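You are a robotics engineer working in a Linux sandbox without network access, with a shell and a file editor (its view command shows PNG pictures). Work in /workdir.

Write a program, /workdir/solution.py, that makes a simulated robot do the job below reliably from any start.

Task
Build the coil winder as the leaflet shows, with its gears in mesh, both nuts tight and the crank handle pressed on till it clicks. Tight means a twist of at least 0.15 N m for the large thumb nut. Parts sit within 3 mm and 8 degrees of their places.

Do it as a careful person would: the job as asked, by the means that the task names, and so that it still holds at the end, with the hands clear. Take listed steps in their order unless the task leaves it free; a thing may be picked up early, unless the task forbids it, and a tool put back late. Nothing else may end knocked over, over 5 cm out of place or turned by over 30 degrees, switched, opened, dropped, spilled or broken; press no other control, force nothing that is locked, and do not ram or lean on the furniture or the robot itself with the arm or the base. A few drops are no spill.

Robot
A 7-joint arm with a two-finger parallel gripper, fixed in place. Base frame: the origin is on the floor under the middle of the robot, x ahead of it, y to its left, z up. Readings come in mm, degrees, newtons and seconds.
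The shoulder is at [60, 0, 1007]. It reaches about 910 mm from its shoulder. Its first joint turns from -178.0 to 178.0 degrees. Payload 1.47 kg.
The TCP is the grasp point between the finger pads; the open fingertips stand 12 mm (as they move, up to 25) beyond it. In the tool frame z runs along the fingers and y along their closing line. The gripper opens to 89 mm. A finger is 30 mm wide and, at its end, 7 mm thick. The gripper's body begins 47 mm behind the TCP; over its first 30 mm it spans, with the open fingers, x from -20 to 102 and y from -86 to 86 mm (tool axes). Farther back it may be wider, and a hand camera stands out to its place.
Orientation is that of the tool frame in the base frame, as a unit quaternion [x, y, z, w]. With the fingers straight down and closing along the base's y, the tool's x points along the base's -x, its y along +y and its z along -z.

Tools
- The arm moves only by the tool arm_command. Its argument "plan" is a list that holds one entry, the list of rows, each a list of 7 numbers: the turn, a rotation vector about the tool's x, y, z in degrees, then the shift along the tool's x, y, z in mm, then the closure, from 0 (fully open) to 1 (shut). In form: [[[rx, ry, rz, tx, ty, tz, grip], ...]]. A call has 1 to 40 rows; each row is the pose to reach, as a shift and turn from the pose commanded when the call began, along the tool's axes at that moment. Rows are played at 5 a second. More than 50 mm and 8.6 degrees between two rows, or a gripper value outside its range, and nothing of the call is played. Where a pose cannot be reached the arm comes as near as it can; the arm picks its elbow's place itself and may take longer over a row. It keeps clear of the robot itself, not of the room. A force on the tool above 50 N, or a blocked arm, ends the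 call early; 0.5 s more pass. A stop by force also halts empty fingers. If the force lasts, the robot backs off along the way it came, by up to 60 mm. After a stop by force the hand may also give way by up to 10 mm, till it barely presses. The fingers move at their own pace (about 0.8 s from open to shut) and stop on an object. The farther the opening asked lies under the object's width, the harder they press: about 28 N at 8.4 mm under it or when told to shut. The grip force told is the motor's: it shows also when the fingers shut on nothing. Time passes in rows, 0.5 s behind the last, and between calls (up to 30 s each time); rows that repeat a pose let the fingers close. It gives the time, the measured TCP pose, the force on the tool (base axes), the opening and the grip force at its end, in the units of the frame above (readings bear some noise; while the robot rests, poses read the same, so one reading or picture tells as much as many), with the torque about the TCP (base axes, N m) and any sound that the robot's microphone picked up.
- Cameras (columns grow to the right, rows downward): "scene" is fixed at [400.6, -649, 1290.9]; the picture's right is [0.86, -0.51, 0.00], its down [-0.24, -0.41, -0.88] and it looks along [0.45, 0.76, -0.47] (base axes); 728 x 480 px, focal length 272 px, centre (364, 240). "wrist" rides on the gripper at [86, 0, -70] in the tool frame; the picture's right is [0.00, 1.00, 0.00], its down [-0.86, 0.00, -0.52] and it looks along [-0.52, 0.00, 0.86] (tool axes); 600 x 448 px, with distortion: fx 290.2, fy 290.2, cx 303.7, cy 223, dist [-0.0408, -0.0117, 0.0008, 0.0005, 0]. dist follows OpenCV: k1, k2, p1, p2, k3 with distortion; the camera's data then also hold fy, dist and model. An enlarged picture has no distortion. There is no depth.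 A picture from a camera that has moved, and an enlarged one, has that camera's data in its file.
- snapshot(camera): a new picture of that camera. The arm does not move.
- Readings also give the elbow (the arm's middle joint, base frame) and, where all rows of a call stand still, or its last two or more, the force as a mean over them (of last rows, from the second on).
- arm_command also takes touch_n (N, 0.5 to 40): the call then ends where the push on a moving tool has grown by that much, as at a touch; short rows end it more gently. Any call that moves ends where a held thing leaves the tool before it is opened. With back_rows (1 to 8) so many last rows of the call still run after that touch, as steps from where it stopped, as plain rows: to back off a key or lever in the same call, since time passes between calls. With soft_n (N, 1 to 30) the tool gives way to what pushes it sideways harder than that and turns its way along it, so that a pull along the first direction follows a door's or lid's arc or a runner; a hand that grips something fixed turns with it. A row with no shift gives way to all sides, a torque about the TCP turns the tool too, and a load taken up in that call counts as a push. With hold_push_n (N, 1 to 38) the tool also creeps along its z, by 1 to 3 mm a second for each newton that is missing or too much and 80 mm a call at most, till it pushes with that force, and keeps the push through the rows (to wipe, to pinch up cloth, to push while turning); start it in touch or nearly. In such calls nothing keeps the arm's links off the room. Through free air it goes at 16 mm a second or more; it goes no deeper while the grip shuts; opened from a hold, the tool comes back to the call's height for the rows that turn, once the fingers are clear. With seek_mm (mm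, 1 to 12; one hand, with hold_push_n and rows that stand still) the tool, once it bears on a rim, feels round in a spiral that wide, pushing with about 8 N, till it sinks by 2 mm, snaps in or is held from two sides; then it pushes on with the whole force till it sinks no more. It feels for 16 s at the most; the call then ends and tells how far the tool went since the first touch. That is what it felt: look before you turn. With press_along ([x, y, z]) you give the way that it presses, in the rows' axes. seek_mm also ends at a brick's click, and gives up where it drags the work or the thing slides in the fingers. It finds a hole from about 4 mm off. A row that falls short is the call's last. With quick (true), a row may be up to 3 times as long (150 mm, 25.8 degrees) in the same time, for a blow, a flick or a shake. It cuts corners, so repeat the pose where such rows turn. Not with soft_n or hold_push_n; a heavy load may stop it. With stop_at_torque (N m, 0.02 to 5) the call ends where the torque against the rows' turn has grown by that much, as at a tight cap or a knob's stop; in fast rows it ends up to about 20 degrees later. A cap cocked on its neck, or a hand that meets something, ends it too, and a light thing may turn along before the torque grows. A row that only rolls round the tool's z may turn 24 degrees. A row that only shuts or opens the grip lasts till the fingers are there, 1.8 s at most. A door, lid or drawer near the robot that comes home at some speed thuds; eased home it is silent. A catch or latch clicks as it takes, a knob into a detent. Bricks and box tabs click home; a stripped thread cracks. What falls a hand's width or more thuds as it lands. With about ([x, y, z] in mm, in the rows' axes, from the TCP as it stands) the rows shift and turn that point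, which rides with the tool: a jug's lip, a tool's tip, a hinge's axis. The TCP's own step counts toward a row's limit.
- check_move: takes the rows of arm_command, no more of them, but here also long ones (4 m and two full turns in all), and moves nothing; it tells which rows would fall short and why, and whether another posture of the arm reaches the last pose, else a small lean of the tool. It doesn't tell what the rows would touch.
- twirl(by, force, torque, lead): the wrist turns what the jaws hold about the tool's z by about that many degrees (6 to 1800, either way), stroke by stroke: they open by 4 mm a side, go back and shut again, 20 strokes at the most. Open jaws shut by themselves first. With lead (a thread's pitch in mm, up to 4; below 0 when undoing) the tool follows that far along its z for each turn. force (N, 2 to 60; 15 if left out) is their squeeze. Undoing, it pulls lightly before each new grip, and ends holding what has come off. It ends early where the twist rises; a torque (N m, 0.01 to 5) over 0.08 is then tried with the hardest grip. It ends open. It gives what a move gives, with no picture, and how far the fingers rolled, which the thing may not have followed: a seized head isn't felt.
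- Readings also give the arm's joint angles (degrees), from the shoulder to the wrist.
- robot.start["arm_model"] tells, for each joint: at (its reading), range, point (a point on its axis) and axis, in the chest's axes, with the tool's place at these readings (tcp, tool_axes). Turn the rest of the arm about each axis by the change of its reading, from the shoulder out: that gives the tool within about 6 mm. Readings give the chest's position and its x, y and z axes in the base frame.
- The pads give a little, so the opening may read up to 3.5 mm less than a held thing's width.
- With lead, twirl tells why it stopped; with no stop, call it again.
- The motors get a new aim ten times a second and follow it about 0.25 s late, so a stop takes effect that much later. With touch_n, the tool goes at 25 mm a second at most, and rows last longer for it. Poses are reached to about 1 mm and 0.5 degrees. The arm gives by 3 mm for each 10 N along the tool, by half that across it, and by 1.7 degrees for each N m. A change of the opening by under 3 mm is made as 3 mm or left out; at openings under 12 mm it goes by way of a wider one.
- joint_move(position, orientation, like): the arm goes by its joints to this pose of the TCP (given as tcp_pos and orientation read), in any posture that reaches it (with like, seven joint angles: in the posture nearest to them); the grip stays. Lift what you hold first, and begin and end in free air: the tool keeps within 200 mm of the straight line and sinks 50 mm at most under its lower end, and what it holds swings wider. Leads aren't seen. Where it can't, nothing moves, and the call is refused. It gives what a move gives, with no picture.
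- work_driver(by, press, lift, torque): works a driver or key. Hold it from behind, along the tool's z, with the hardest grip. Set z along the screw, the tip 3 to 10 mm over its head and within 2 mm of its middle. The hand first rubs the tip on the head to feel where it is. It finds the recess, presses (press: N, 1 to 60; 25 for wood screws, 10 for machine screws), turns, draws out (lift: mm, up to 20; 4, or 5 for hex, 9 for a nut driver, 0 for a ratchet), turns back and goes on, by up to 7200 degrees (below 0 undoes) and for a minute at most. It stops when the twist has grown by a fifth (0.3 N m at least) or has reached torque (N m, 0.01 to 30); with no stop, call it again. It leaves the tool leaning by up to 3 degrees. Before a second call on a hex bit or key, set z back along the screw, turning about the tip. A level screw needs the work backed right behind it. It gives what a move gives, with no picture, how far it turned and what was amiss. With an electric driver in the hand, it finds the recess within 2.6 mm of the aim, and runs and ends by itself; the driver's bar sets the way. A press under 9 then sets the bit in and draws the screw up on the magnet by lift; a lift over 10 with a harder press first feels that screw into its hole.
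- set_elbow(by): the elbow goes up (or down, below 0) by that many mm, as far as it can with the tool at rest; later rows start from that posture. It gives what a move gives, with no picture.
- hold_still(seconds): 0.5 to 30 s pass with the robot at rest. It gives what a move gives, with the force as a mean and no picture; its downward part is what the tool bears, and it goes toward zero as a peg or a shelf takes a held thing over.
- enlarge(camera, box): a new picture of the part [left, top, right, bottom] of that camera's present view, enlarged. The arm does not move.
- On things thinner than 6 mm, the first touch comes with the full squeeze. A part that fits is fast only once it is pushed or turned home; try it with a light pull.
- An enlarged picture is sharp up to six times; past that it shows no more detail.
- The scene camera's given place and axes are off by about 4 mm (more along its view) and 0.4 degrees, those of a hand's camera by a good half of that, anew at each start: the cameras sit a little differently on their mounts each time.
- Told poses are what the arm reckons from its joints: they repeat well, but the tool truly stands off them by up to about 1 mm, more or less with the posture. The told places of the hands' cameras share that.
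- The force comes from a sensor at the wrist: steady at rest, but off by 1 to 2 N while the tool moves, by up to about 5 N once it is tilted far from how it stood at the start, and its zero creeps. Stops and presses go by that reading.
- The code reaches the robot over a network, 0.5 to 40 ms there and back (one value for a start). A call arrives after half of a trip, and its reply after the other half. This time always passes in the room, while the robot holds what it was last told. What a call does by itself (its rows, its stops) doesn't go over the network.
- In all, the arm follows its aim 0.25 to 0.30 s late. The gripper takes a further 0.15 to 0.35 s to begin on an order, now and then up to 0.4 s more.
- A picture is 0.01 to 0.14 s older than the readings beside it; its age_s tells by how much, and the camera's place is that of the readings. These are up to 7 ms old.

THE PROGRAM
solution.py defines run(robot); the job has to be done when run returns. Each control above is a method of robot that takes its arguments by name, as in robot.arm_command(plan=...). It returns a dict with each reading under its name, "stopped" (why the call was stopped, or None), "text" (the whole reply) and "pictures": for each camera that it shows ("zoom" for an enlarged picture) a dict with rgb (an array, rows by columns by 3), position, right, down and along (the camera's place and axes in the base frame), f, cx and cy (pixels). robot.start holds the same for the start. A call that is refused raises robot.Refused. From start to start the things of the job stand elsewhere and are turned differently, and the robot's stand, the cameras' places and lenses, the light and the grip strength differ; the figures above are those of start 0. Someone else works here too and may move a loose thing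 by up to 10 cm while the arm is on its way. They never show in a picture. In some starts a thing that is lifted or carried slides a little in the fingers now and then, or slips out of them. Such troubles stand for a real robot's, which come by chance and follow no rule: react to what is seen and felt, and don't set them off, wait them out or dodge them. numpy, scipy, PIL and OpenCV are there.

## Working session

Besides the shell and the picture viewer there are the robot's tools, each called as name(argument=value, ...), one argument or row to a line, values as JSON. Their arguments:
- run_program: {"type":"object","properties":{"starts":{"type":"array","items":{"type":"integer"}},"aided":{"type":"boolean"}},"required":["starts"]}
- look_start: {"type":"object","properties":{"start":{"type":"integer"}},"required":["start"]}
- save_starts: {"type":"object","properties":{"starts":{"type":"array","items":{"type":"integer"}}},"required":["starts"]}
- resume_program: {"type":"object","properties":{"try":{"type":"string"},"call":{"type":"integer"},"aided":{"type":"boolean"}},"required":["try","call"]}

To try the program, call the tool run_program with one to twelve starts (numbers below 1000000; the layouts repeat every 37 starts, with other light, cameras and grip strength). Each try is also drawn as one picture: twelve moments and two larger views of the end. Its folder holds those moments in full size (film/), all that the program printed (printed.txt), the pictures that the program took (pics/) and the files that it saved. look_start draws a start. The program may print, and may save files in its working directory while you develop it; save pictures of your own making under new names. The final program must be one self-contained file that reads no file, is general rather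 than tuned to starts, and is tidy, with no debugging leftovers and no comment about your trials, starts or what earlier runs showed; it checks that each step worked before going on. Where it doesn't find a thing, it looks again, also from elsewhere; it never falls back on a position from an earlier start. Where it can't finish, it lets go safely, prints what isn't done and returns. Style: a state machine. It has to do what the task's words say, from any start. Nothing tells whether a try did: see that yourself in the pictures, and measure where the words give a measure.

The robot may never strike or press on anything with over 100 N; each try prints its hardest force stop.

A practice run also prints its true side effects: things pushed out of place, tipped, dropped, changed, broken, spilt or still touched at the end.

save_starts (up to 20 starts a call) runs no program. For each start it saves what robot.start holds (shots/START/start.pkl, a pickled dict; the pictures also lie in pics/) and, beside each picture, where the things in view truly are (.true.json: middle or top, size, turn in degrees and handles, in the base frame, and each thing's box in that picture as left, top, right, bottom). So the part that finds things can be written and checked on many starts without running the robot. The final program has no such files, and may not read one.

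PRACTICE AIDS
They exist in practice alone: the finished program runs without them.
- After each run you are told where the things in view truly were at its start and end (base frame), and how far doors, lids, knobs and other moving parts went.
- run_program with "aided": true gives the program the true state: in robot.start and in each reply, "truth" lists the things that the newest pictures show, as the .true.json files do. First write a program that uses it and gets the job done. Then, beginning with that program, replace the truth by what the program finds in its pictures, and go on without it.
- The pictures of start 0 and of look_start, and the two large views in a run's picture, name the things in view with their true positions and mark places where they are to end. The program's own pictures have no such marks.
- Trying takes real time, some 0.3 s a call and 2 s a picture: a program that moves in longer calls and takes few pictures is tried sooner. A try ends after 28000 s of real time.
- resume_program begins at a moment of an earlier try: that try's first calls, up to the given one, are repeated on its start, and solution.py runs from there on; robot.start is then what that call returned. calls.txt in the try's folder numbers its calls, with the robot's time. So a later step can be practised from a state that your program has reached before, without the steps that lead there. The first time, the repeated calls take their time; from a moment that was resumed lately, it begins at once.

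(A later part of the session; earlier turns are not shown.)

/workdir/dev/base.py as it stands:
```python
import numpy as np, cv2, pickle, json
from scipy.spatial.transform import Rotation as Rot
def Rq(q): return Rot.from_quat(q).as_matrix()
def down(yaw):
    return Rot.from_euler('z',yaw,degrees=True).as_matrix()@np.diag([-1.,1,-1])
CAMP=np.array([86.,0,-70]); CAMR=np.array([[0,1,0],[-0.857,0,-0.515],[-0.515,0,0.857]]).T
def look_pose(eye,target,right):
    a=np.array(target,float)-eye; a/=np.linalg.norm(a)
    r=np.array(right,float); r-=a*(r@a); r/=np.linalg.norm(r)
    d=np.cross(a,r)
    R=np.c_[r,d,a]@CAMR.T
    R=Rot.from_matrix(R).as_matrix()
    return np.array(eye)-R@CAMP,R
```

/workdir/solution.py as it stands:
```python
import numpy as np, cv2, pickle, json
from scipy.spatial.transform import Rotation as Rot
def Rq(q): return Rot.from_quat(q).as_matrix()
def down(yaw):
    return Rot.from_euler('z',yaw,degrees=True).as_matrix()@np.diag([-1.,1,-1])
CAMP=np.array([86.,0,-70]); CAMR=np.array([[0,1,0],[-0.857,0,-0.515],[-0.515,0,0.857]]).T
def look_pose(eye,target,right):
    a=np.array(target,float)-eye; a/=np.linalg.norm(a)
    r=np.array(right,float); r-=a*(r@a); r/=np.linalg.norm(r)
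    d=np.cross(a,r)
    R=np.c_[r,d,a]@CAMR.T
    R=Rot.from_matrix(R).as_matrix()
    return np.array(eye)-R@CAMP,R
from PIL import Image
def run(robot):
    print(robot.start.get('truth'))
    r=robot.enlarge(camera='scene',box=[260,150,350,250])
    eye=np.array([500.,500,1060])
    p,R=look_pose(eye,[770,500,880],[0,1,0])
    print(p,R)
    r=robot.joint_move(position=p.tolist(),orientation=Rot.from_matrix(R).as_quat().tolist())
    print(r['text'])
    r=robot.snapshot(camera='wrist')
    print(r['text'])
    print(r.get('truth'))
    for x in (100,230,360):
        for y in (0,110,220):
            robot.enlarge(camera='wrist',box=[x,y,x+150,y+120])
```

View /workdir/runs/002_start0/pics/003_wrist.png

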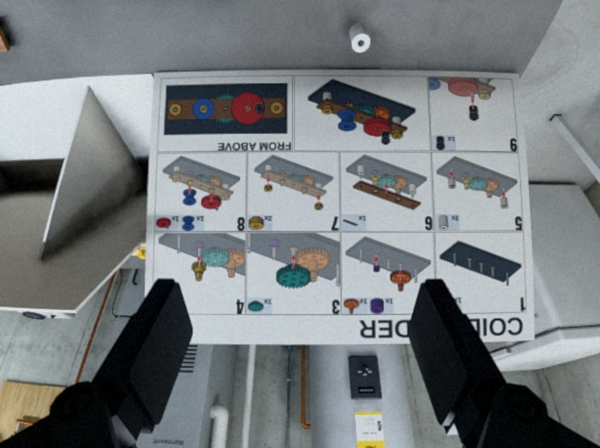

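View /workdir/runs/002_start0/pics/008_zoom.png

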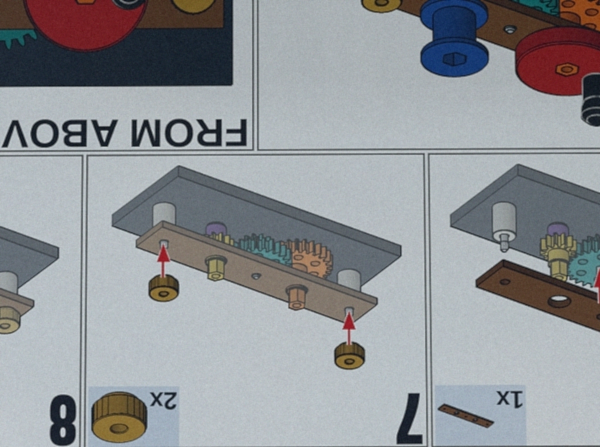

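```bash
cd /workdir; cat dev/base.py > solution.py; cat >> solution.py <<'E'
from PIL import Image
def proj(pic,P):
    d=np.array(P)-pic['position']
    z=d@pic['along']
    return np.array([pic['cx']+pic['f']*(d@pic['right'])/z, pic['cy']+pic['f']*(d@pic['down'])/z]),z
def zoom(robot,pic,P,half,name,flip=False):
    (u,v),z=proj(pic,P); h=half*pic['f']/z
    box=[int(max(0,u-h*1.34)),int(max(0,v-h)),int(min(600,u+h*1.34)),int(min(448,v+h))]
    r=robot.enlarge(camera='wrist',box=box)
    im=r['pictures']['zoom']['rgb']
    if flip: im=im[::-1,::-1]
    Image.fromarray(im).save(name+'.png')
def go(robot,p,R):
    try:
        r=robot.joint_move(position=list(map(float,p)),orientation=Rot.from_matrix(R).as_quat().tolist())
    except robot.Refused as e:
        print('refused',e)
    return robot.snapshot(camera='wrist')['pictures']['wrist']
def run(robot):
    eye=np.array([500.,540,1040])
    p,R=look_pose(eye,[770,540,950],[0,1,0])
    pic=go(robot,p,R)
    b=np.array([680.,540,735]); t=np.array([855,540,985.])
    k=0
    for fr in (0.73,0.44,0.15):
        for y in (150,50,-50,-150):
            k+=1
            zoom(robot,pic,b+(t-b)*fr+[0,y,0],48,f'leaf{k:02d}',True)
    T=robot.start['truth']
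    for i,th in enumerate(T):
        c=np.array(th['centre'])
        eye=c+[-150,0,170]
        p,R=look_pose(eye,c+[20,0,20],[0,1,0])
        pic=go(robot,p,R)
        zoom(robot,pic,c,max(th['size'])*0.55+6,f'part{i:02d}',True)
E
```

```text
(no output)
```

run_program(
  starts=[0],
  aided=true,
)

```text
start 0: the program ran to its end; ended at 32 s after 50 calls; force stops 0; side effects: none; picture: runs/003_start0/film.png
truly, at the start (base frame, mm): winder base middle [541.0, 340.0, 755.0], turned -95.0 degrees; orange crank gear middle [422.0, 670.0, 752.0], turned 165.0 degrees; teal double gear middle [399.0, 553.0, 741.0], turned -129.0 degrees; purple riser middle [455.0, 275.0, 736.0], turned -110.0 degrees; yellow spindle gear middle [490.0, 525.0, 746.0], turned -139.0 degrees; walnut top plate middle [597.0, 82.0, 745.0], turned -97.0 degrees; white pillar middle [452.0, 204.0, 743.0], turned -170.0 degrees; red hand wheel middle [427.0, 393.0, 743.0], turned -80.0 degrees; blue bobbin middle [372.0, 97.0, 746.0], turned -13.0 degrees; large thumb nut middle [552.0, 492.0, 737.0], turned 25.0 degrees; large thumb nut middle [480.0, 30.0, 737.0], turned -6.0 degrees; black crank handle middle [495.0, 167.0, 739.0], turned -103.0 degrees
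truly, at the end (base frame, mm): winder base middle [541.0, 340.0, 755.0], turned -95.0 degrees; teal double gear middle [399.0, 553.0, 741.0], turned -129.0 degrees; purple riser middle [455.0, 275.0, 736.0], turned -110.0 degrees; yellow spindle gear middle [490.0, 525.0, 746.0], turned -139.0 degrees; walnut top plate middle [597.0, 82.0, 745.0], turned -97.0 degrees; white pillar middle [452.0, 204.0, 743.0], turned -170.0 degrees; white pillar middle [635.0, 557.0, 743.0], turned -35.0 degrees; red hand wheel middle [427.0, 393.0, 743.0], turned -80.0 degrees; blue bobbin middle [372.0, 97.0, 746.0], turned -13.0 degrees; large thumb nut middle [552.0, 492.0, 737.0], turned 25.0 degrees; large thumb nut middle [480.0, 30.0, 737.0], turned -6.0 degrees; black crank handle middle [495.0, 167.0, 739.0], turned -103.0 degrees; plate rest middle [597.0, 82.0, 736.0], turned -97.0 degrees; turntable leaflet middle [771.0, 115.0, 863.0], turned 90.0 degrees; red fuse middle [539.0, -170.0, 747.0], turned -90.0 degrees; nylon standoff middle [420.0, -205.0, 736.0], turned -90.0 degrees
```

```bash
cd /workdir; ls runs/003_start0; cat > dev/mont.py <<'E'
import sys
from PIL import Image, ImageDraw
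out=sys.argv[1]; n=int(sys.argv[2]); fs=sys.argv[3:]
import os
S=float(os.environ.get('S',1))
ims=[Image.open(f).convert('RGB') for f in fs]
ims=[i.resize((int(i.width*S),int(i.height*S)),Image.LANCZOS) for i in ims]
w=max(i.width for i in ims);h=max(i.height for i in ims)
W=Image.new('RGB',(w*n,h*((len(ims)+n-1)//n)))
for k,im in enumerate(ims):
    W.paste(im,(k%n*w,k//n*h)); ImageDraw.Draw(W).text((k%n*w+3,k//n*h+3),'/'.join(fs[k].split('/')[-3:])[-40:],fill=(255,0,255))
W.save(out)
E
python3 dev/mont.py /tmp/a.png 3 runs/003_start0/leaf0[1-6].png;python3 dev/mont.py /tmp/b.png 3 runs/003_start0/leaf0[7-9].png runs/003_start0/leaf1*.png; python3 dev/mont.py /tmp/c.png 3 runs/003_start0/part*.png
```

```text
calls.txt
film
film.png
leaf01.png
leaf02.png
leaf03.png
leaf04.png
leaf05.png
leaf06.png
leaf07.png
leaf08.png
leaf09.png
leaf10.png
leaf11.png
leaf12.png
part00.png
part01.png
part02.png
part03.png
part04.png
part05.png
part06.png
part07.png
part08.png
part09.png
part10.png
part11.png
pics
printed.txt
solution.py
```

View /tmp/a.png

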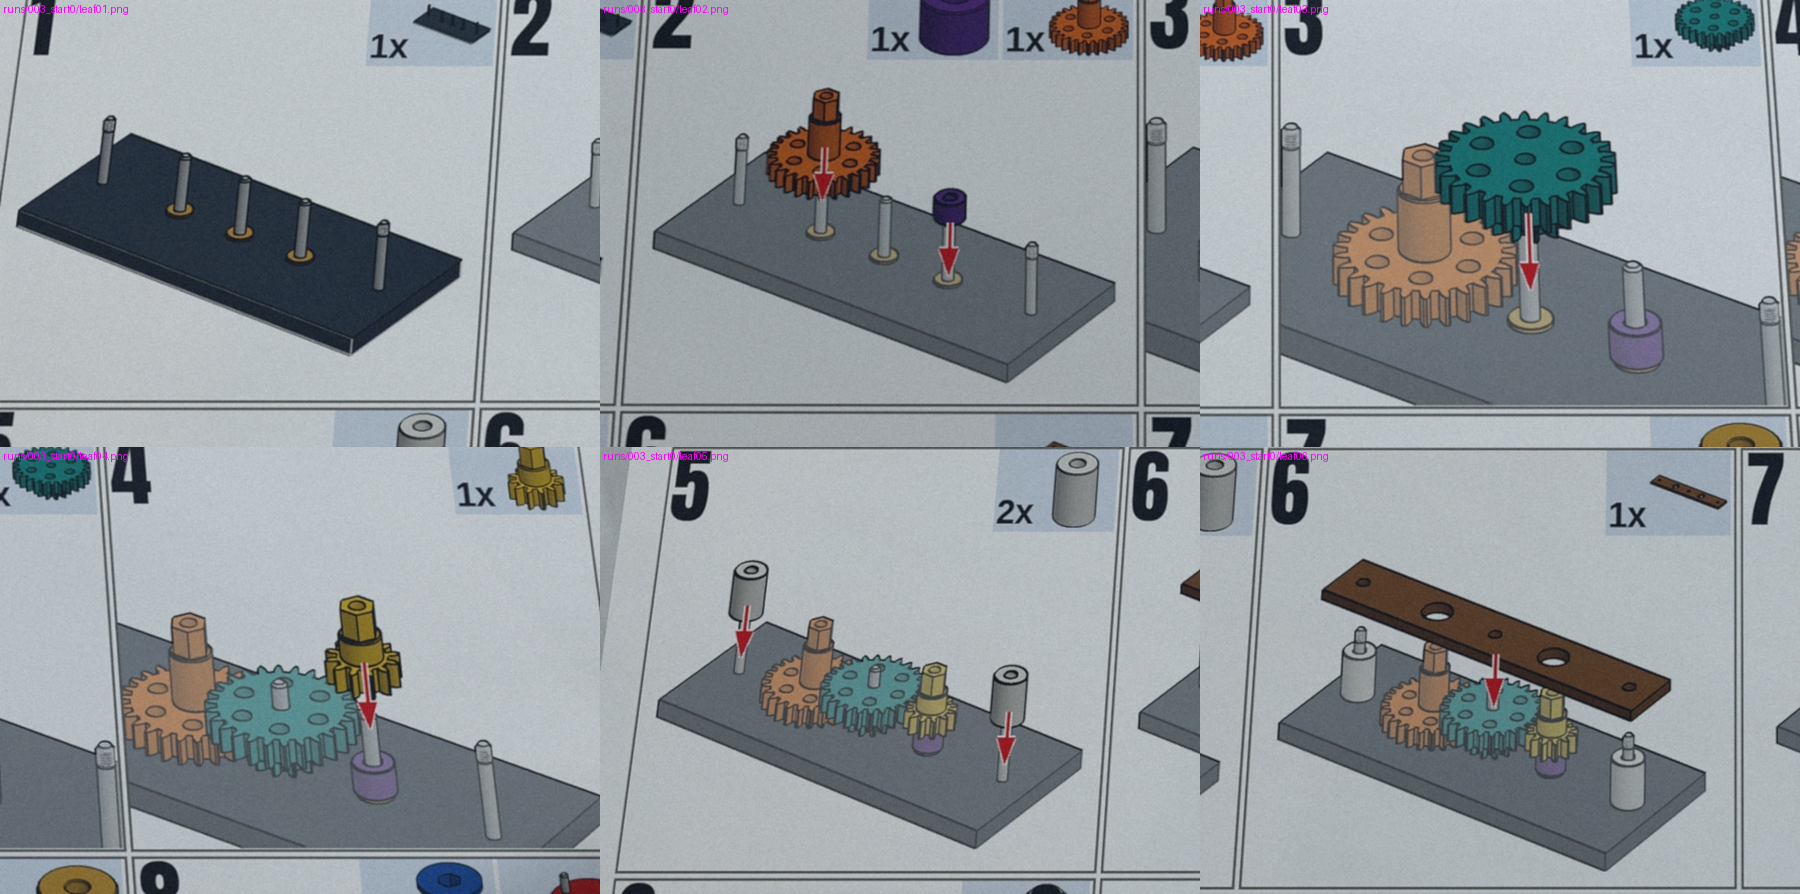

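View /tmp/b.png

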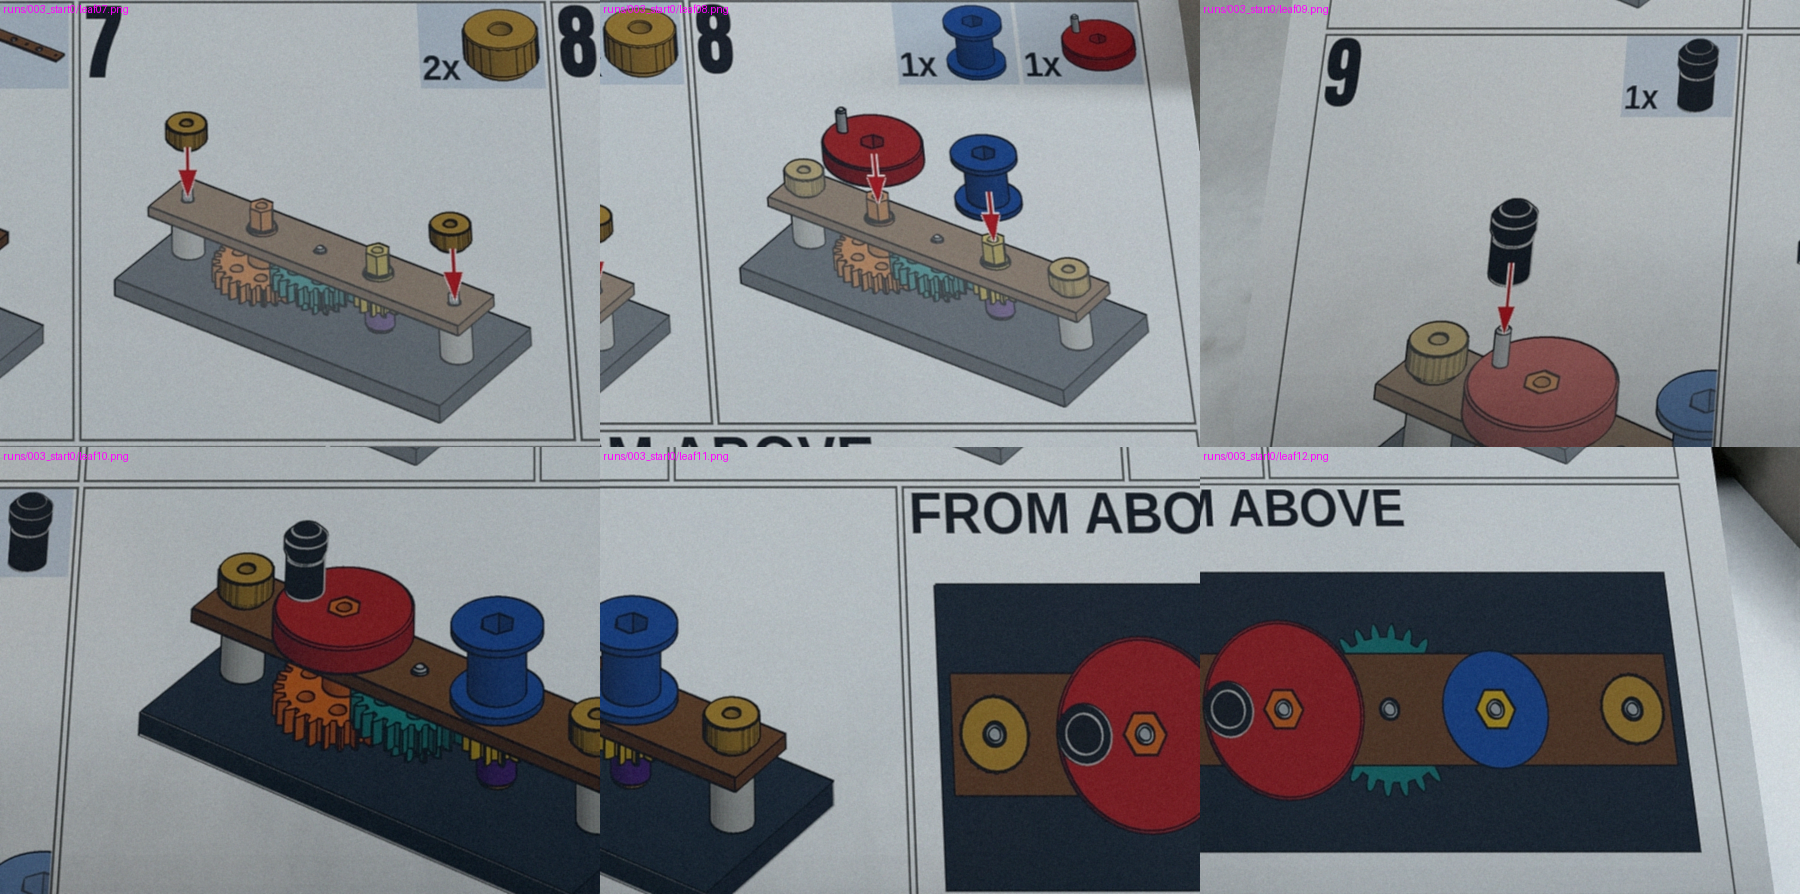

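View /tmp/c.png

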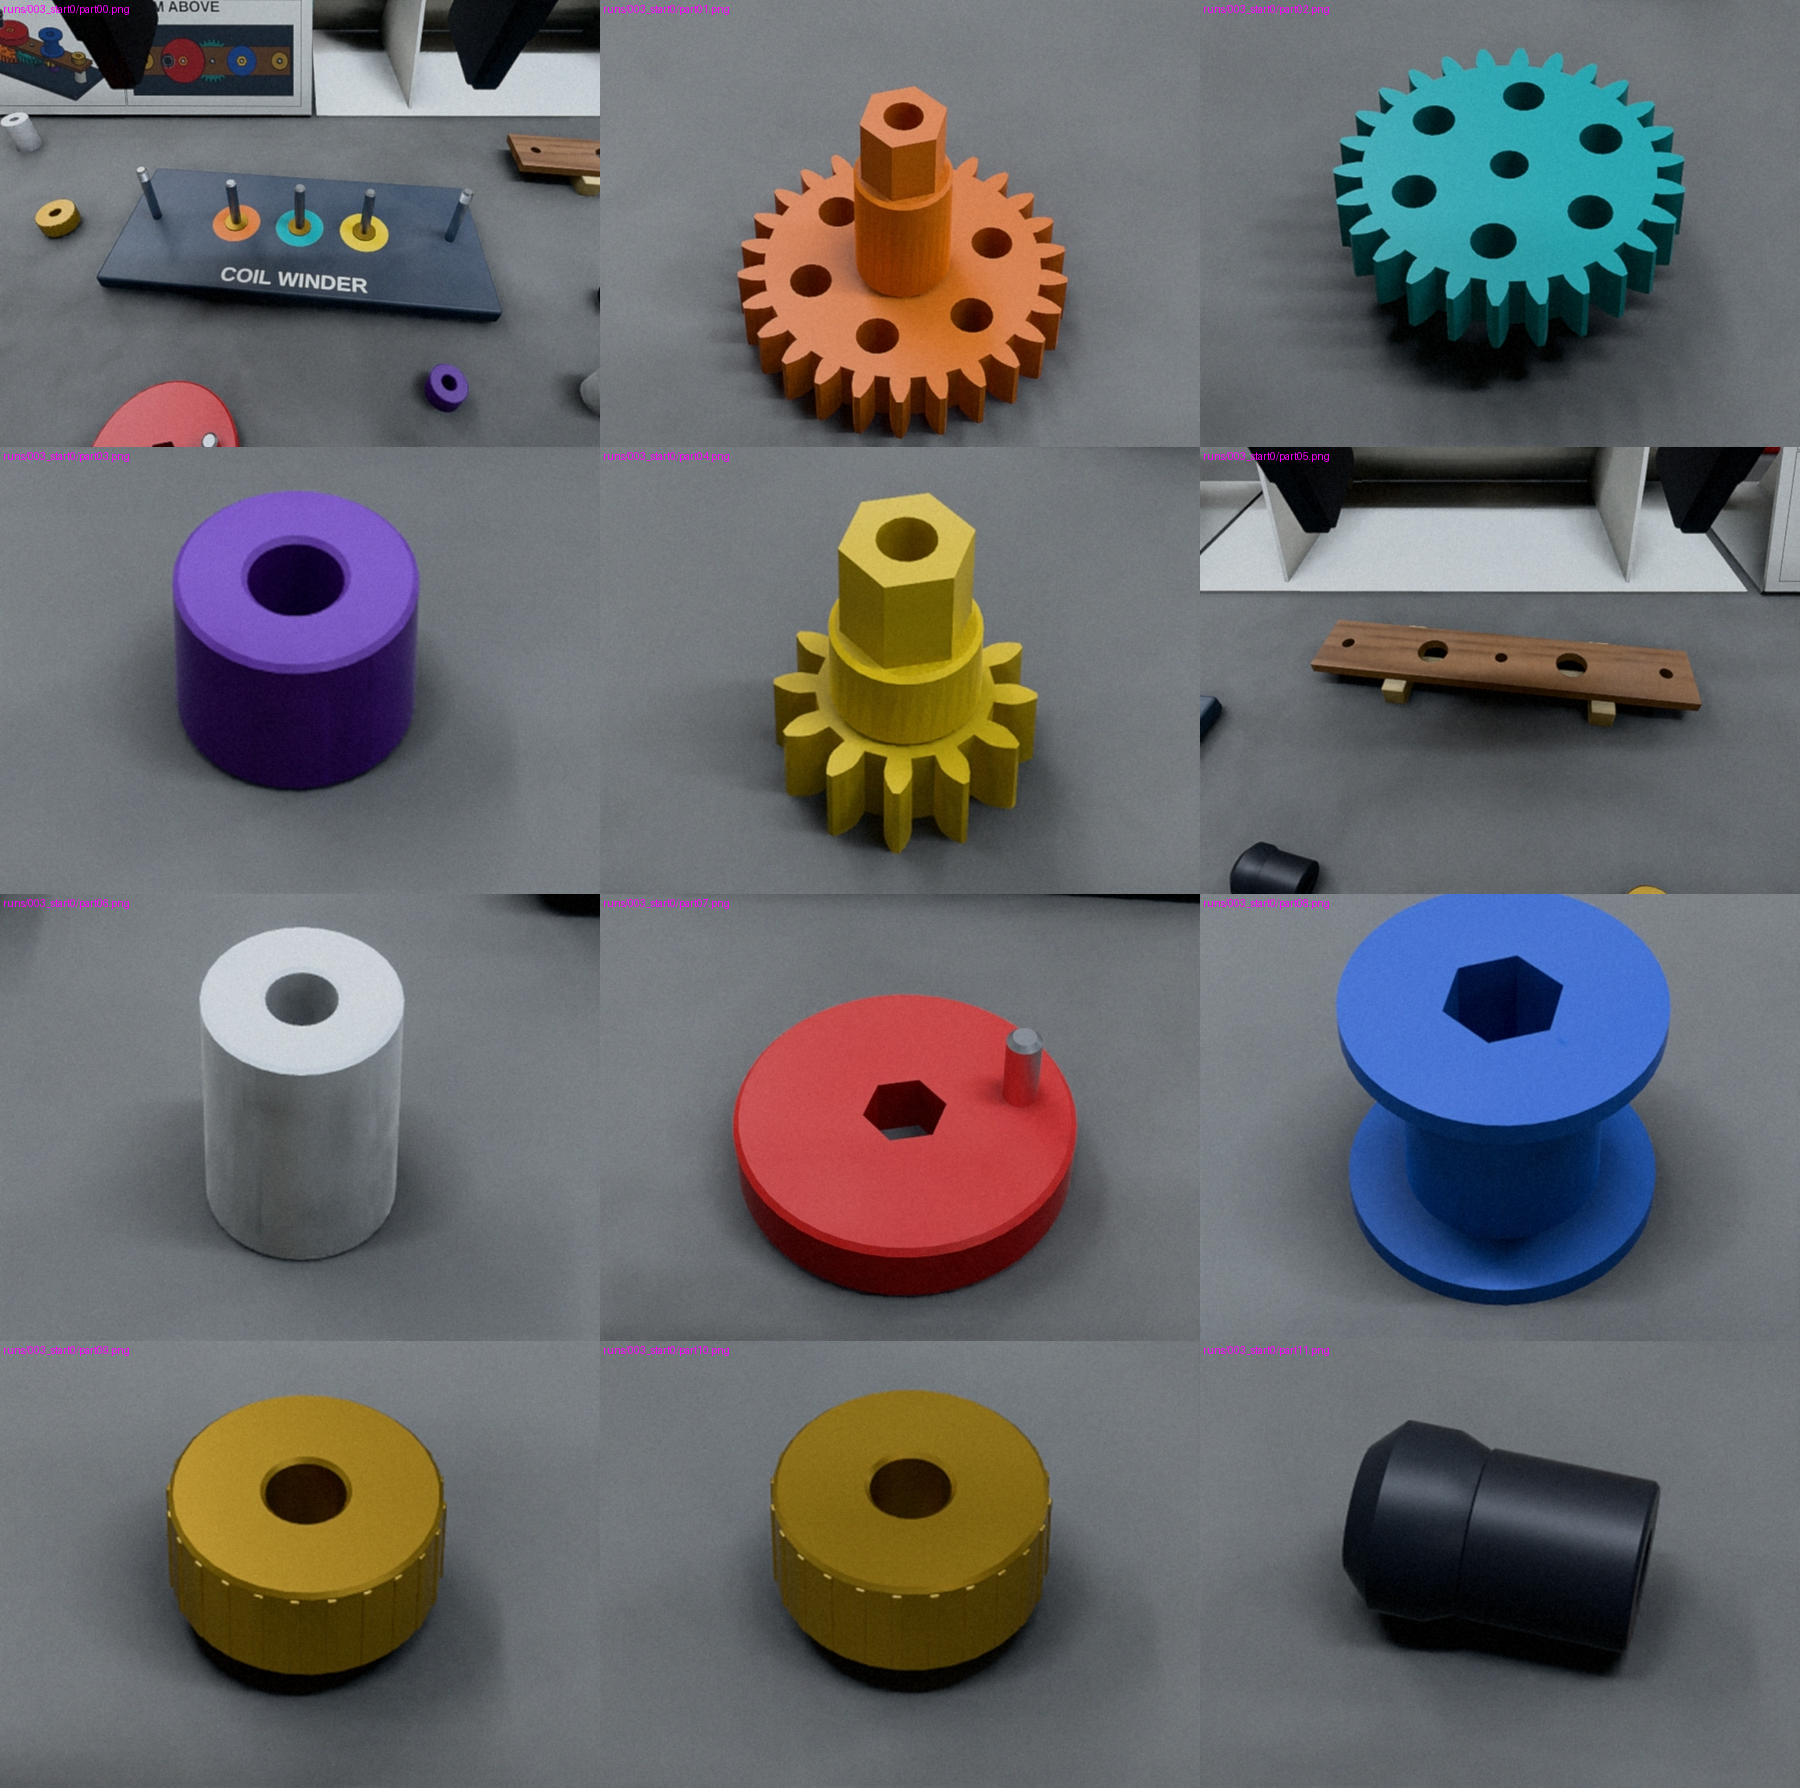

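```bash
cd /workdir
cat >> dev/base.py <<'E'
def proj(pic,P):
    d=np.array(P,float)-pic['position']
    z=d@pic['along']
    return np.array([pic['cx']+pic['f']*(d@pic['right'])/z, pic['cy']+pic['f']*(d@pic['down'])/z]),z
E
cat dev/base.py > solution.py; cat >> solution.py <<'E'
DATA={}
def zoom(robot,pic,P,half,name,rd):
    (u,v),z=proj(pic,P); h=half*pic['f']/z
    box=[int(max(0,u-h*1.34)),int(max(0,v-h)),int(min(600,u+h*1.34)),int(min(448,v+h))]
    r=robot.enlarge(camera='wrist',box=box)
    DATA[name]=dict(r['pictures']['zoom'],tcp=rd['tcp_pos'],q=rd['orientation'],j=rd['joint angles'],box=box)
def go(robot,p,R,like=None):
    try:
        kw={} if like is None else dict(like=like)
        r=robot.joint_move(position=list(map(float,p)),orientation=Rot.from_matrix(R).as_quat().tolist(),**kw)
    except robot.Refused as e:
        print('refused',e)
    r=robot.hold_still(seconds=0.5)
    print(np.round(p,1),r['tcp_pos'],r['joint angles'])
    return robot.snapshot(camera='wrist')['pictures']['wrist'],r
def run(robot):
    T=robot.start['truth']
    c=np.array(T[0]['centre']); c[2]=742
    for k,yaw in enumerate((0,-45,-90,-135,-180)):
        pic,rd=go(robot,c+[0,0,130],down(yaw),[35,20,0,100,0,80,-145-yaw])
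        zoom(robot,pic,c,110,f'cal{k}',rd)
        zoom(robot,pic,c,45,f'calz{k}',rd)
    for i,th in enumerate(T):
        if i==10: continue
        c=np.array(th['centre'])
        big=i in(0,5)
        for k,(el,dist) in enumerate(((89.9,190),(50,190),(14,290))):
            if big and k==0: dist=230
            eye=c+dist*np.array([-np.cos(np.radians(el)),0,np.sin(np.radians(el))])
            if k==2:
                go(robot,c+[-100,0,200],down(0))
            p,R=look_pose(eye,c,[0,1,0])
            pic,rd=go(robot,p,R)
            zoom(robot,pic,c,max(th['size'])*(0.42 if big else 0.6)+3,f'p{i}_{k}',rd)
            if big:
                a=np.radians(th['yaw']); ax=np.array([np.cos(a),np.sin(a),0])
                for m,s in enumerate((-85,-38,0,38,85)):
                    zoom(robot,pic,c+ax*s,32,f'p{i}_{k}_{m}',rd)
        go(robot,c+[-100,0,200],down(0))
    pickle.dump(DATA,open('data.pkl','wb'))
E
```

```text
(no output)
```

run_program(
  starts=[0],
  aided=true,
)

```text
start 0: the program crashed; ended at 30 s after 62 calls; force stops 0; side effects: none; picture: runs/004_start0/film.png
truly, at the start (base frame, mm): winder base middle [541.0, 340.0, 755.0], turned -95.0 degrees; orange crank gear middle [422.0, 670.0, 752.0], turned 165.0 degrees; teal double gear middle [399.0, 553.0, 741.0], turned -129.0 degrees; purple riser middle [455.0, 275.0, 736.0], turned -110.0 degrees; yellow spindle gear middle [490.0, 525.0, 746.0], turned -139.0 degrees; walnut top plate middle [597.0, 82.0, 745.0], turned -97.0 degrees; white pillar middle [452.0, 204.0, 743.0], turned -170.0 degrees; red hand wheel middle [427.0, 393.0, 743.0], turned -80.0 degrees; blue bobbin middle [372.0, 97.0, 746.0], turned -13.0 degrees; large thumb nut middle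 [552.0, 492.0, 737.0], turned 25.0 degrees; large thumb nut middle [480.0, 30.0, 737.0], turned -6.0 degrees; black crank handle middle [495.0, 167.0, 739.0], turned -103.0 degrees
truly, at the end (base frame, mm): winder base middle [541.0, 340.0, 755.0], turned -95.0 degrees; orange crank gear middle [422.0, 670.0, 752.0], turned 165.0 degrees; teal double gear middle [399.0, 553.0, 741.0], turned -129.0 degrees; purple riser middle [455.0, 275.0, 736.0], turned -110.0 degrees; yellow spindle gear middle [490.0, 525.0, 746.0], turned -139.0 degrees; walnut top plate middle [597.0, 82.0, 745.0], turned -97.0 degrees; white pillar middle [452.0, 204.0, 743.0], turned -170.0 degrees; white pillar middle [635.0, 557.0, 743.0], turned -35.0 degrees; red hand wheel middle [427.0, 393.0, 743.0], turned -80.0 degrees; blue bobbin middle [372.0, 97.0, 746.0], turned -13.0 degrees; large thumb nut middle [552.0, 492.0, 737.0], turned 25.0 degrees; large thumb nut middle [480.0, 30.0, 737.0], turned -6.0 degrees; black crank handle middle [495.0, 167.0, 739.0], turned -103.0 degrees; plate rest middle [597.0, 82.0, 736.0], turned -97.0 degrees; winder leaflet middle [769.0, 540.0, 863.0], turned -90.0 degrees; turntable leaflet middle [771.0, 115.0, 863.0], turned 90.0 degrees
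[541. 340. 872.] [541.0, 339.8, 872.1] [19.7, 29.2, 18.9, 95.1, -10.9, 57.4, -137.8]
[541. 340. 872.] [541.0, 339.8, 872.3] [17.8, 29.6, 21.2, 94.9, -12.5, 57.8, -91.9]
[541. 340. 872.] [541.2, 339.8, 872.0] [23.8, 28.9, 13.9, 94.7, -7.9, 57.6, -49.8]
[541. 340. 872.] [541.2, 339.8, 872.2] [19.1, 29.5, 19.5, 94.8, -11.2, 57.8, -2.7]
[541. 340. 872.] [541.3, 339.6, 871.7] [18.4, 29.5, 20.3, 94.9, -11.6, 57.6, 42.7]
refused it found no way there; nothing moved
[578.4 340.  880.8] [541.3, 339.6, 871.7] [18.4, 29.5, 20.3, 94.9, -11.6, 57.6, 42.7]
[514.8 340.  844.9] [515.5, 340.0, 845.3] [-6.5, 33.4, 51.1, 108.4, -42.4, 49.7, -113.8]
[441. 340. 955.] [440.8, 340.1, 954.7] [-18.7, 19.1, 67.3, 108.2, -19.3, 65.5, -124.3]
[369.9 340.  836.5] [369.7, 339.7, 836.6] [37.4, 6.0, 21.9, 141.9, -84.5, 39.7, -48.7]
[441. 340. 955.] [441.4, 340.0, 954.5] [16.0, 9.4, 27.3, 108.8, -4.9, 62.9, -134.7]
refused it found no way there; nothing moved
[459.5 670.  837.8] [441.4, 340.0, 954.5] [16.1, 9.4, 27.3, 108.8, -4.9, 62.9, -134.7]
Traceback (most recent call last):
  File "solution.py", line 51, in run
    zoom(robot,pic,c,max(th['size'])*(0.42 if big else 0.6)+3,f'p{i}_{k}',rd)
    ~~~~^^^^^^^^^^^^^^^^^^^^^^^^^^^^^^^^^^^^^^^^^^^^^^^^^^^^^^^^^^^^^^^^^^^^^
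  File "solution.py", line 22, in zoom
    r=robot.enlarge(camera='wrist',box=box)
Refused: 607 is not a number from 0 to 600
```

```bash
cd /workdir; cat > dev/kin.py <<'E'
import numpy as np, pickle
from scipy.spatial.transform import Rotation as Rot
class Kin:
    def __init__(s,start):
        m=start['arm_model']; s.at=np.array(m['at']); s.pt=np.array(m['point']); s.ax=np.array(m['axis']); s.ax/=np.linalg.norm(s.ax,axis=1)[:,None]
        s.tcp=np.array(m['tcp']); s.R0=np.array(m['tool_axes']).T; s.rng=np.array(m['range']); s.chest=np.array(start['chest position'])
    def fk(s,q):
        R=np.eye(3); t=np.zeros(3); P=[];A=[]
        for i in range(7):
            P.append(R@s.pt[i]+t+s.chest);A.append(R@s.ax[i])
            Ri=Rot.from_rotvec(s.ax[i]*np.radians(q[i]-s.at[i])).as_matrix()
            t=R@(s.pt[i]-Ri@s.pt[i])+t; R=R@Ri
        return R@s.tcp+t+s.chest,R@s.R0,np.array(P),np.array(A)
    def ik(s,p,Rt,q0,w=np.array([1,1,.02,1,1,1,1])):
        q=np.array(q0,float)
        for it in range(100):
            x,R,P,A=s.fk(q)
            e=np.r_[p-x,200*Rot.from_matrix(Rt@R.T).as_rotvec()]
            if np.linalg.norm(e)<.05: return q
            J=np.r_[np.cross(A,x-P).T,200*A.T]*w
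            dq=np.degrees(w*(J.T@np.linalg.solve(J@J.T+25*np.eye(6),e)))
            q+=dq*min(1,20/np.abs(dq).max())
        return None
E
cat > /tmp/t.py <<'E'
import sys; sys.path.insert(0,'dev')
from kin import *; from base import *
np.set_printoptions(precision=1,suppress=True,linewidth=150)
k=Kin(pickle.load(open('shots/0/start.pkl','rb')))
x,R,P,A=k.fk(np.zeros(7)); print(x,R,P,A,sep='\n')
for q in ([19.7, 29.2, 18.9, 95.1, -10.9, 57.4, -137.8],[37.4, 6.0, 21.9, 141.9, -84.5, 39.7, -48.7],[49.7, 47.3, -4.6, 44.4, -15.5, 71.5, -129.9]): print(k.fk(q)[0])
for c in ([541,340,755],[422,670,752],[790,200,750],[200,400,750]):
    c=np.array(c,float)
    p,R=look_pose(c+[0,0,230],c,[0,1,0]); print(p,k.ik(p,R,[35,20,0,100,0,80,-145]))
    print(k.ik(c,down(0),[35,20,0,100,0,80,-145]),k.ik(c+[0,0,150],down(0),[35,20,0,100,0,80,-145]),k.ik(c+[0,0,300],down(0),[35,20,0,100,0,80,-145]))
E
python3 /tmp/t.py
```

```text
[ -41.    -0.1 1889.3]
[[-1.  0. -0.]
 [-0. -1. -0.]
 [-0. -0.  1.]]
[[  60.     0.1 1007.1]
 [  60.     0.1 1007.1]
 [  60.     0.1 1300.1]
 [ 112.5    0.1 1300.1]
 [  35.     0.1 1642.6]
 [  35.     0.1 1642.6]
 [ -41.     0.  1739.5]]
[[ 0.  0.  1.]
 [ 0.  1.  0.]
 [-0. -0.  1.]
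 [-0.  1. -0.]
 [-0. -0.  1.]
 [-0.  1.  0.]
 [-0. -0.  1.]]
[540.6 340.7 872.1]
[369.8 339.9 836.7]
[ 608.3  499.8 1032.3]
[578.7 340.  880.7] None
[  35.2   38.9    0.    98.7    0.    42.4 -144.8] [  35.2   25.9    0.    92.7   -0.    61.4 -144.8] [  35.2   23.5    0.    71.6   -0.    84.9 -144.8]
[459.7 670.  877.7] None
None None None
[827.7 200.  875.7] None
None None None
[237.7 400.  875.7] [  53.9   14.     0.   116.2   26.1   71.3 -139.3]
[  70.7   16.2    0.   138.7    0.    25.2 -109.3] [  70.7   -3.8    0.   132.9    0.    50.9 -109.3] [  70.7  -10.8    0.   114.9    0.    76.  -109.3]
```

View /workdir/runs/004_start0/film.png

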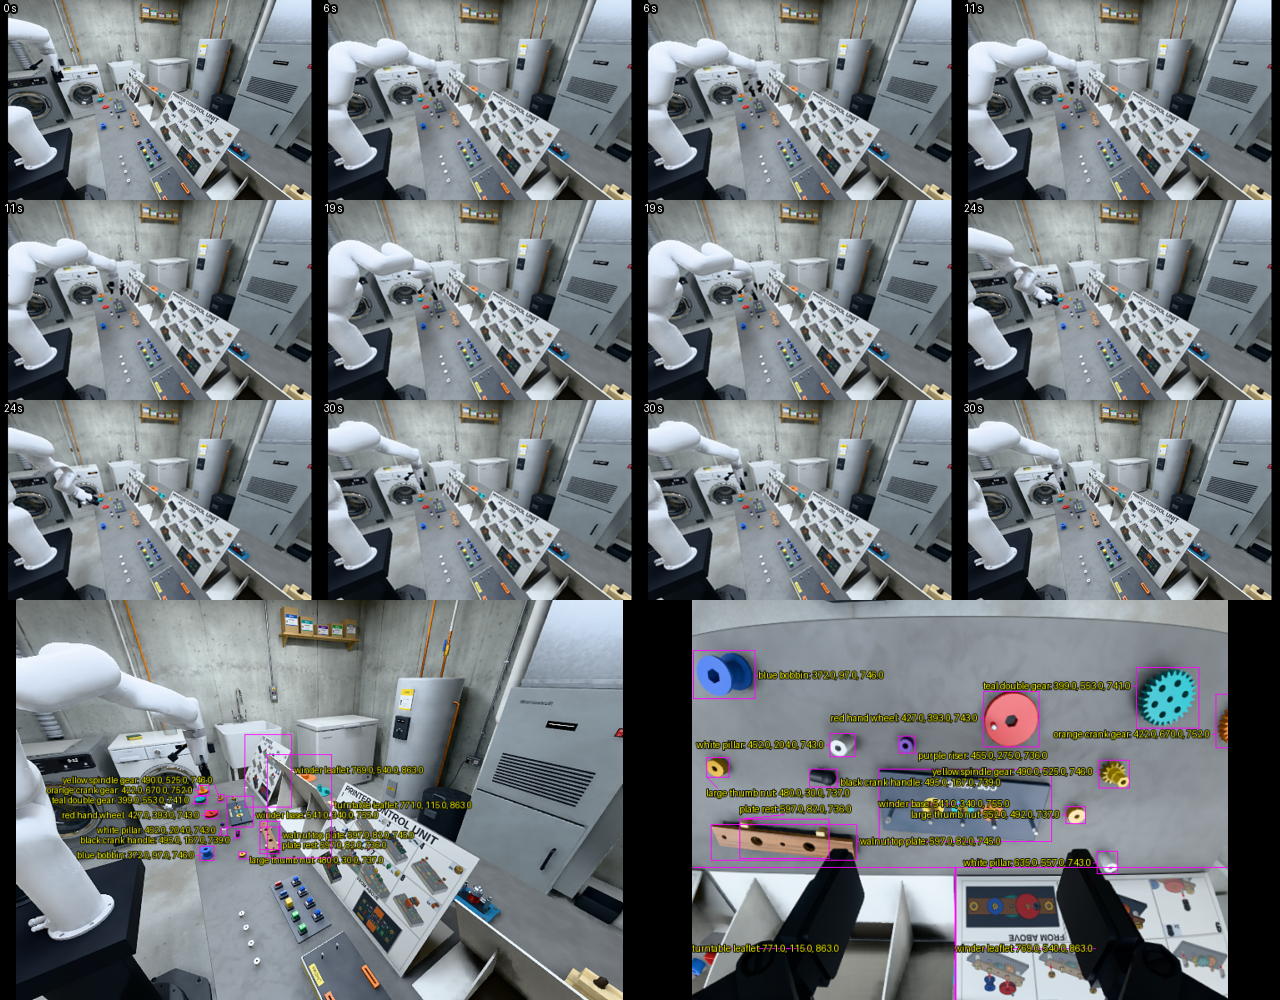

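```bash
cd /workdir
cat dev/base.py dev/kin.py > solution.py; cat >> solution.py <<'E'
DATA={}
def zoom(robot,pic,P,half,name,rd):
    (u,v),z=proj(pic,P); h=half*pic['f']/z
    box=[int(max(0,u-h*1.34)),int(max(0,v-h)),int(min(600,u+h*1.34)),int(min(448,v+h))]
    try: r=robot.enlarge(camera='wrist',box=box)
    except robot.Refused as e: print(e); return
    DATA[name]=dict(r['pictures']['zoom'],tcp=rd['tcp_pos'],q=rd['orientation'],j=rd['joint angles'],box=box)
def go(robot,p,R,like=None):
    try:
        kw={} if like is None else dict(like=like)
        r=robot.joint_move(position=list(map(float,p)),orientation=Rot.from_matrix(R).as_quat().tolist(),**kw)
    except robot.Refused as e:
        print('refused',e)
    r=robot.hold_still(seconds=0.5)
    print(np.round(p,1),r['tcp_pos'],r['joint angles'])
    return robot.snapshot(camera='wrist')['pictures']['wrist'],r
def run(robot):
    K=Kin(robot.start)
    T=robot.start['truth']
    c=np.array(T[0]['centre']); c[2]=742
    for k,yaw in enumerate((0,-45,-90,-135,-180)):
        q=K.ik(c+[0,0,130],down(yaw),[35,20,0,100,0,80,-145-yaw])
        pic,rd=go(robot,c+[0,0,130],down(yaw),q.tolist())
        zoom(robot,pic,c,110,f'cal{k}',rd)
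        zoom(robot,pic,c,45,f'calz{k}',rd)
    for k,(el,dist) in enumerate(((89.9,190),(50,190),(14,290))):
      for i,th in enumerate(T):
        if i==10: continue
        c=np.array(th['centre'])
        az=np.arctan2(c[1],c[0]-60); rad=np.array([np.cos(az),np.sin(az),0]); tan=np.array([-rad[1],rad[0],0])
        big=i in(0,5)
        d=230 if big and k==0 else dist
        eye=c+d*(-rad*np.cos(np.radians(el))+np.array([0,0,np.sin(np.radians(el))]))
        if k==0:
            p,R=look_pose(eye,c,-tan); like=[np.degrees(az),40,0,80,0,40,0]
        else:
            rad=Rot.from_euler('z',-15,degrees=True).apply(rad); tan=np.array([-rad[1],rad[0],0])
            eye=c+d*(-rad*np.cos(np.radians(el))+np.array([0,0,np.sin(np.radians(el))]))
            p,R=look_pose(eye,c,tan); like=[np.degrees(az),20,0,110,0,40,-150]
        pic,rd=go(robot,p,R,like)
        zoom(robot,pic,c,max(th['size'])*(0.42 if big else 0.6)+3,f'p{i}_{k}',rd)
        if big:
            a=np.radians(th['yaw']); ax=np.array([np.cos(a),np.sin(a),0])
            for m,s in enumerate((-85,-38,0,38,85)):
                zoom(robot,pic,c+ax*s,32,f'p{i}_{k}_{m}',rd)
        if k==2: go(robot,p+[0,0,100],R,like)
      go(robot,[400,200,1000],down(0),[35,20,0,100,0,80,-145])
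    pickle.dump(DATA,open('data.pkl','wb'))
E
```

```text
(no output)
```

run_program(
  starts=[0],
  aided=true,
)

```text
start 0: the program ran to its end; ended at 143 s after 229 calls; force stops 0; side effects: none; picture: runs/005_start0/film.png
truly, at the start (base frame, mm): winder base middle [541.0, 340.0, 755.0], turned -95.0 degrees; orange crank gear middle [422.0, 670.0, 752.0], turned 165.0 degrees; teal double gear middle [399.0, 553.0, 741.0], turned -129.0 degrees; purple riser middle [455.0, 275.0, 736.0], turned -110.0 degrees; yellow spindle gear middle [490.0, 525.0, 746.0], turned -139.0 degrees; walnut top plate middle [597.0, 82.0, 745.0], turned -97.0 degrees; white pillar middle [452.0, 204.0, 743.0], turned -170.0 degrees; red hand wheel middle [427.0, 393.0, 743.0], turned -80.0 degrees; blue bobbin middle [372.0, 97.0, 746.0], turned -13.0 degrees; large thumb nut middle [552.0, 492.0, 737.0], turned 25.0 degrees; large thumb nut middle [480.0, 30.0, 737.0], turned -6.0 degrees; black crank handle middle [495.0, 167.0, 739.0], turned -103.0 degrees
truly, at the end (base frame, mm): winder base middle [541.0, 340.0, 755.0], turned -95.0 degrees; orange crank gear middle [422.0, 670.0, 752.0], turned 165.0 degrees; teal double gear middle [399.0, 553.0, 741.0], turned -129.0 degrees; purple riser middle [455.0, 275.0, 736.0], turned -110.0 degrees; yellow spindle gear middle [490.0, 525.0, 746.0], turned -139.0 degrees; walnut top plate middle [597.0, 82.0, 745.0], turned -97.0 degrees; white pillar middle [452.0, 204.0, 743.0], turned -170.0 degrees; white pillar middle [635.0, 557.0, 743.0], turned -35.0 degrees; red hand wheel middle [427.0, 393.0, 743.0], turned -80.0 degrees; blue bobbin middle [372.0, 97.0, 746.0],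 turned -13.0 degrees; large thumb nut middle [552.0, 492.0, 737.0], turned 25.0 degrees; large thumb nut middle [480.0, 30.0, 737.0], turned -6.0 degrees; black crank handle middle [495.0, 167.0, 739.0], turned -103.0 degrees; plate rest middle [597.0, 82.0, 736.0], turned -97.0 degrees; turntable leaflet middle [771.0, 115.0, 863.0], turned 90.0 degrees
1.7, 130.9, -16.2, -16.7, -128.5]
[304.5 545.7 933.5] [304.6, 545.5, 933.3] [127.3, 20.8, -63.8, 130.4, -21.2, -2.2, -132.7]
refused it found no way there; nothing moved
[274.9 435.3 822.5] [304.6, 545.5, 933.3] [127.3, 20.8, -63.7, 130.4, -21.2, -2.2, -132.7]
[274.9 435.3 922.5] [275.6, 434.9, 922.6] [-8.6, -22.9, 67.7, 150.6, -47.4, -7.7, -108.3]
refused it found no way there; nothing moved
[294.1 216.9 817.5] [275.6, 434.9, 922.6] [-8.6, -22.9, 67.7, 150.6, -47.4, -7.7, -108.3]
-82 is not a number from 0 to 600
[294.1 216.9 917.5] [294.4, 216.8, 917.2] [53.5, -52.1, -9.0, 178.6, -70.3, 26.6, -96.2]
[351.  425.2 827.5] [351.3, 425.1, 827.6] [113.8, 28.0, -48.6, 147.9, 15.7, -24.6, -156.5]
[351.  425.2 927.5] [351.4, 424.6, 927.4] [-26.4, -20.8, 79.4, 146.7, -32.1, -6.7, -122.1]
refused it found no way there; nothing moved
[427.  100.8 826.5] [351.4, 424.6, 927.4] [-26.4, -20.8, 79.4, 146.7, -32.1, -6.7, -122.1]
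-300 is not a number from 0 to 600
-152 is not a number from 0 to 600
-293 is not a number from 0 to 600
-451 is not a number from 0 to 600
-675 is not a number from 0 to 600
-1126 is not a number from 0 to 600
[427.  100.8 926.5] [427.5, 100.9, 926.6] [-10.1, -35.9, 24.1, 169.6, -51.3, 1.4, -107.7]
[285.  167.  824.5] [285.1, 167.2, 824.5] [28.2, -34.0, 13.1, 179.1, -116.3, 14.5, -38.7]
refused it found no way there; nothing moved
[285.  167.  924.5] [285.1, 167.2, 824.6] [28.2, -34.0, 13.1, 179.1, -116.3, 14.5, -38.7]
refused it found no way there; nothing moved
[281.9 302.4 824.5] [285.1, 167.2, 824.6] [28.2, -34.0, 13.1, 179.1, -116.3, 14.5, -38.7]
[281.9 302.4 924.5] [281.9, 302.3, 925.0] [28.1, -38.0, 26.3, 171.7, -43.7, 1.1, -112.9]
refused it found no way there; nothing moved
[201.1  90.2 827.5] [281.9, 302.4, 925.0] [28.1, -38.0, 26.3, 171.7, -43.7, 1.1, -112.9]
-164 is not a number from 0 to 600
refused it found no way there; nothing moved
[201.1  90.2 927.5] [281.9, 302.4, 925.0] [28.1, -38.0, 26.3, 171.7, -43.7, 1.1, -112.9]
[403.8 406.5 818.5] [404.3, 406.9, 818.7] [106.6, 32.8, -50.7, 144.6, 4.7, -24.3, -145.5]
[403.8 406.5 918.5] [404.0, 406.3, 918.9] [46.0, 1.7, 1.4, 134.6, -89.1, 12.3, -78.6]
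refused it found no way there; nothing moved
[324.9 149.1 820.5] [404.0, 406.3, 918.9] [46.0, 1.7, 1.4, 134.6, -89.1, 12.3, -78.6]
-304 is not a number from 0 to 600
[324.9 149.1 920.5] [325.1, 149.2, 920.3] [51.4, -61.7, -17.5, 180.9, -70.6, 39.2, -98.1]
[ 400  200 1000] [400.2, 199.9, 1000.3] [47.9, -16.3, -15.6, 127.6, -4.9, 68.1, -145.1]
```

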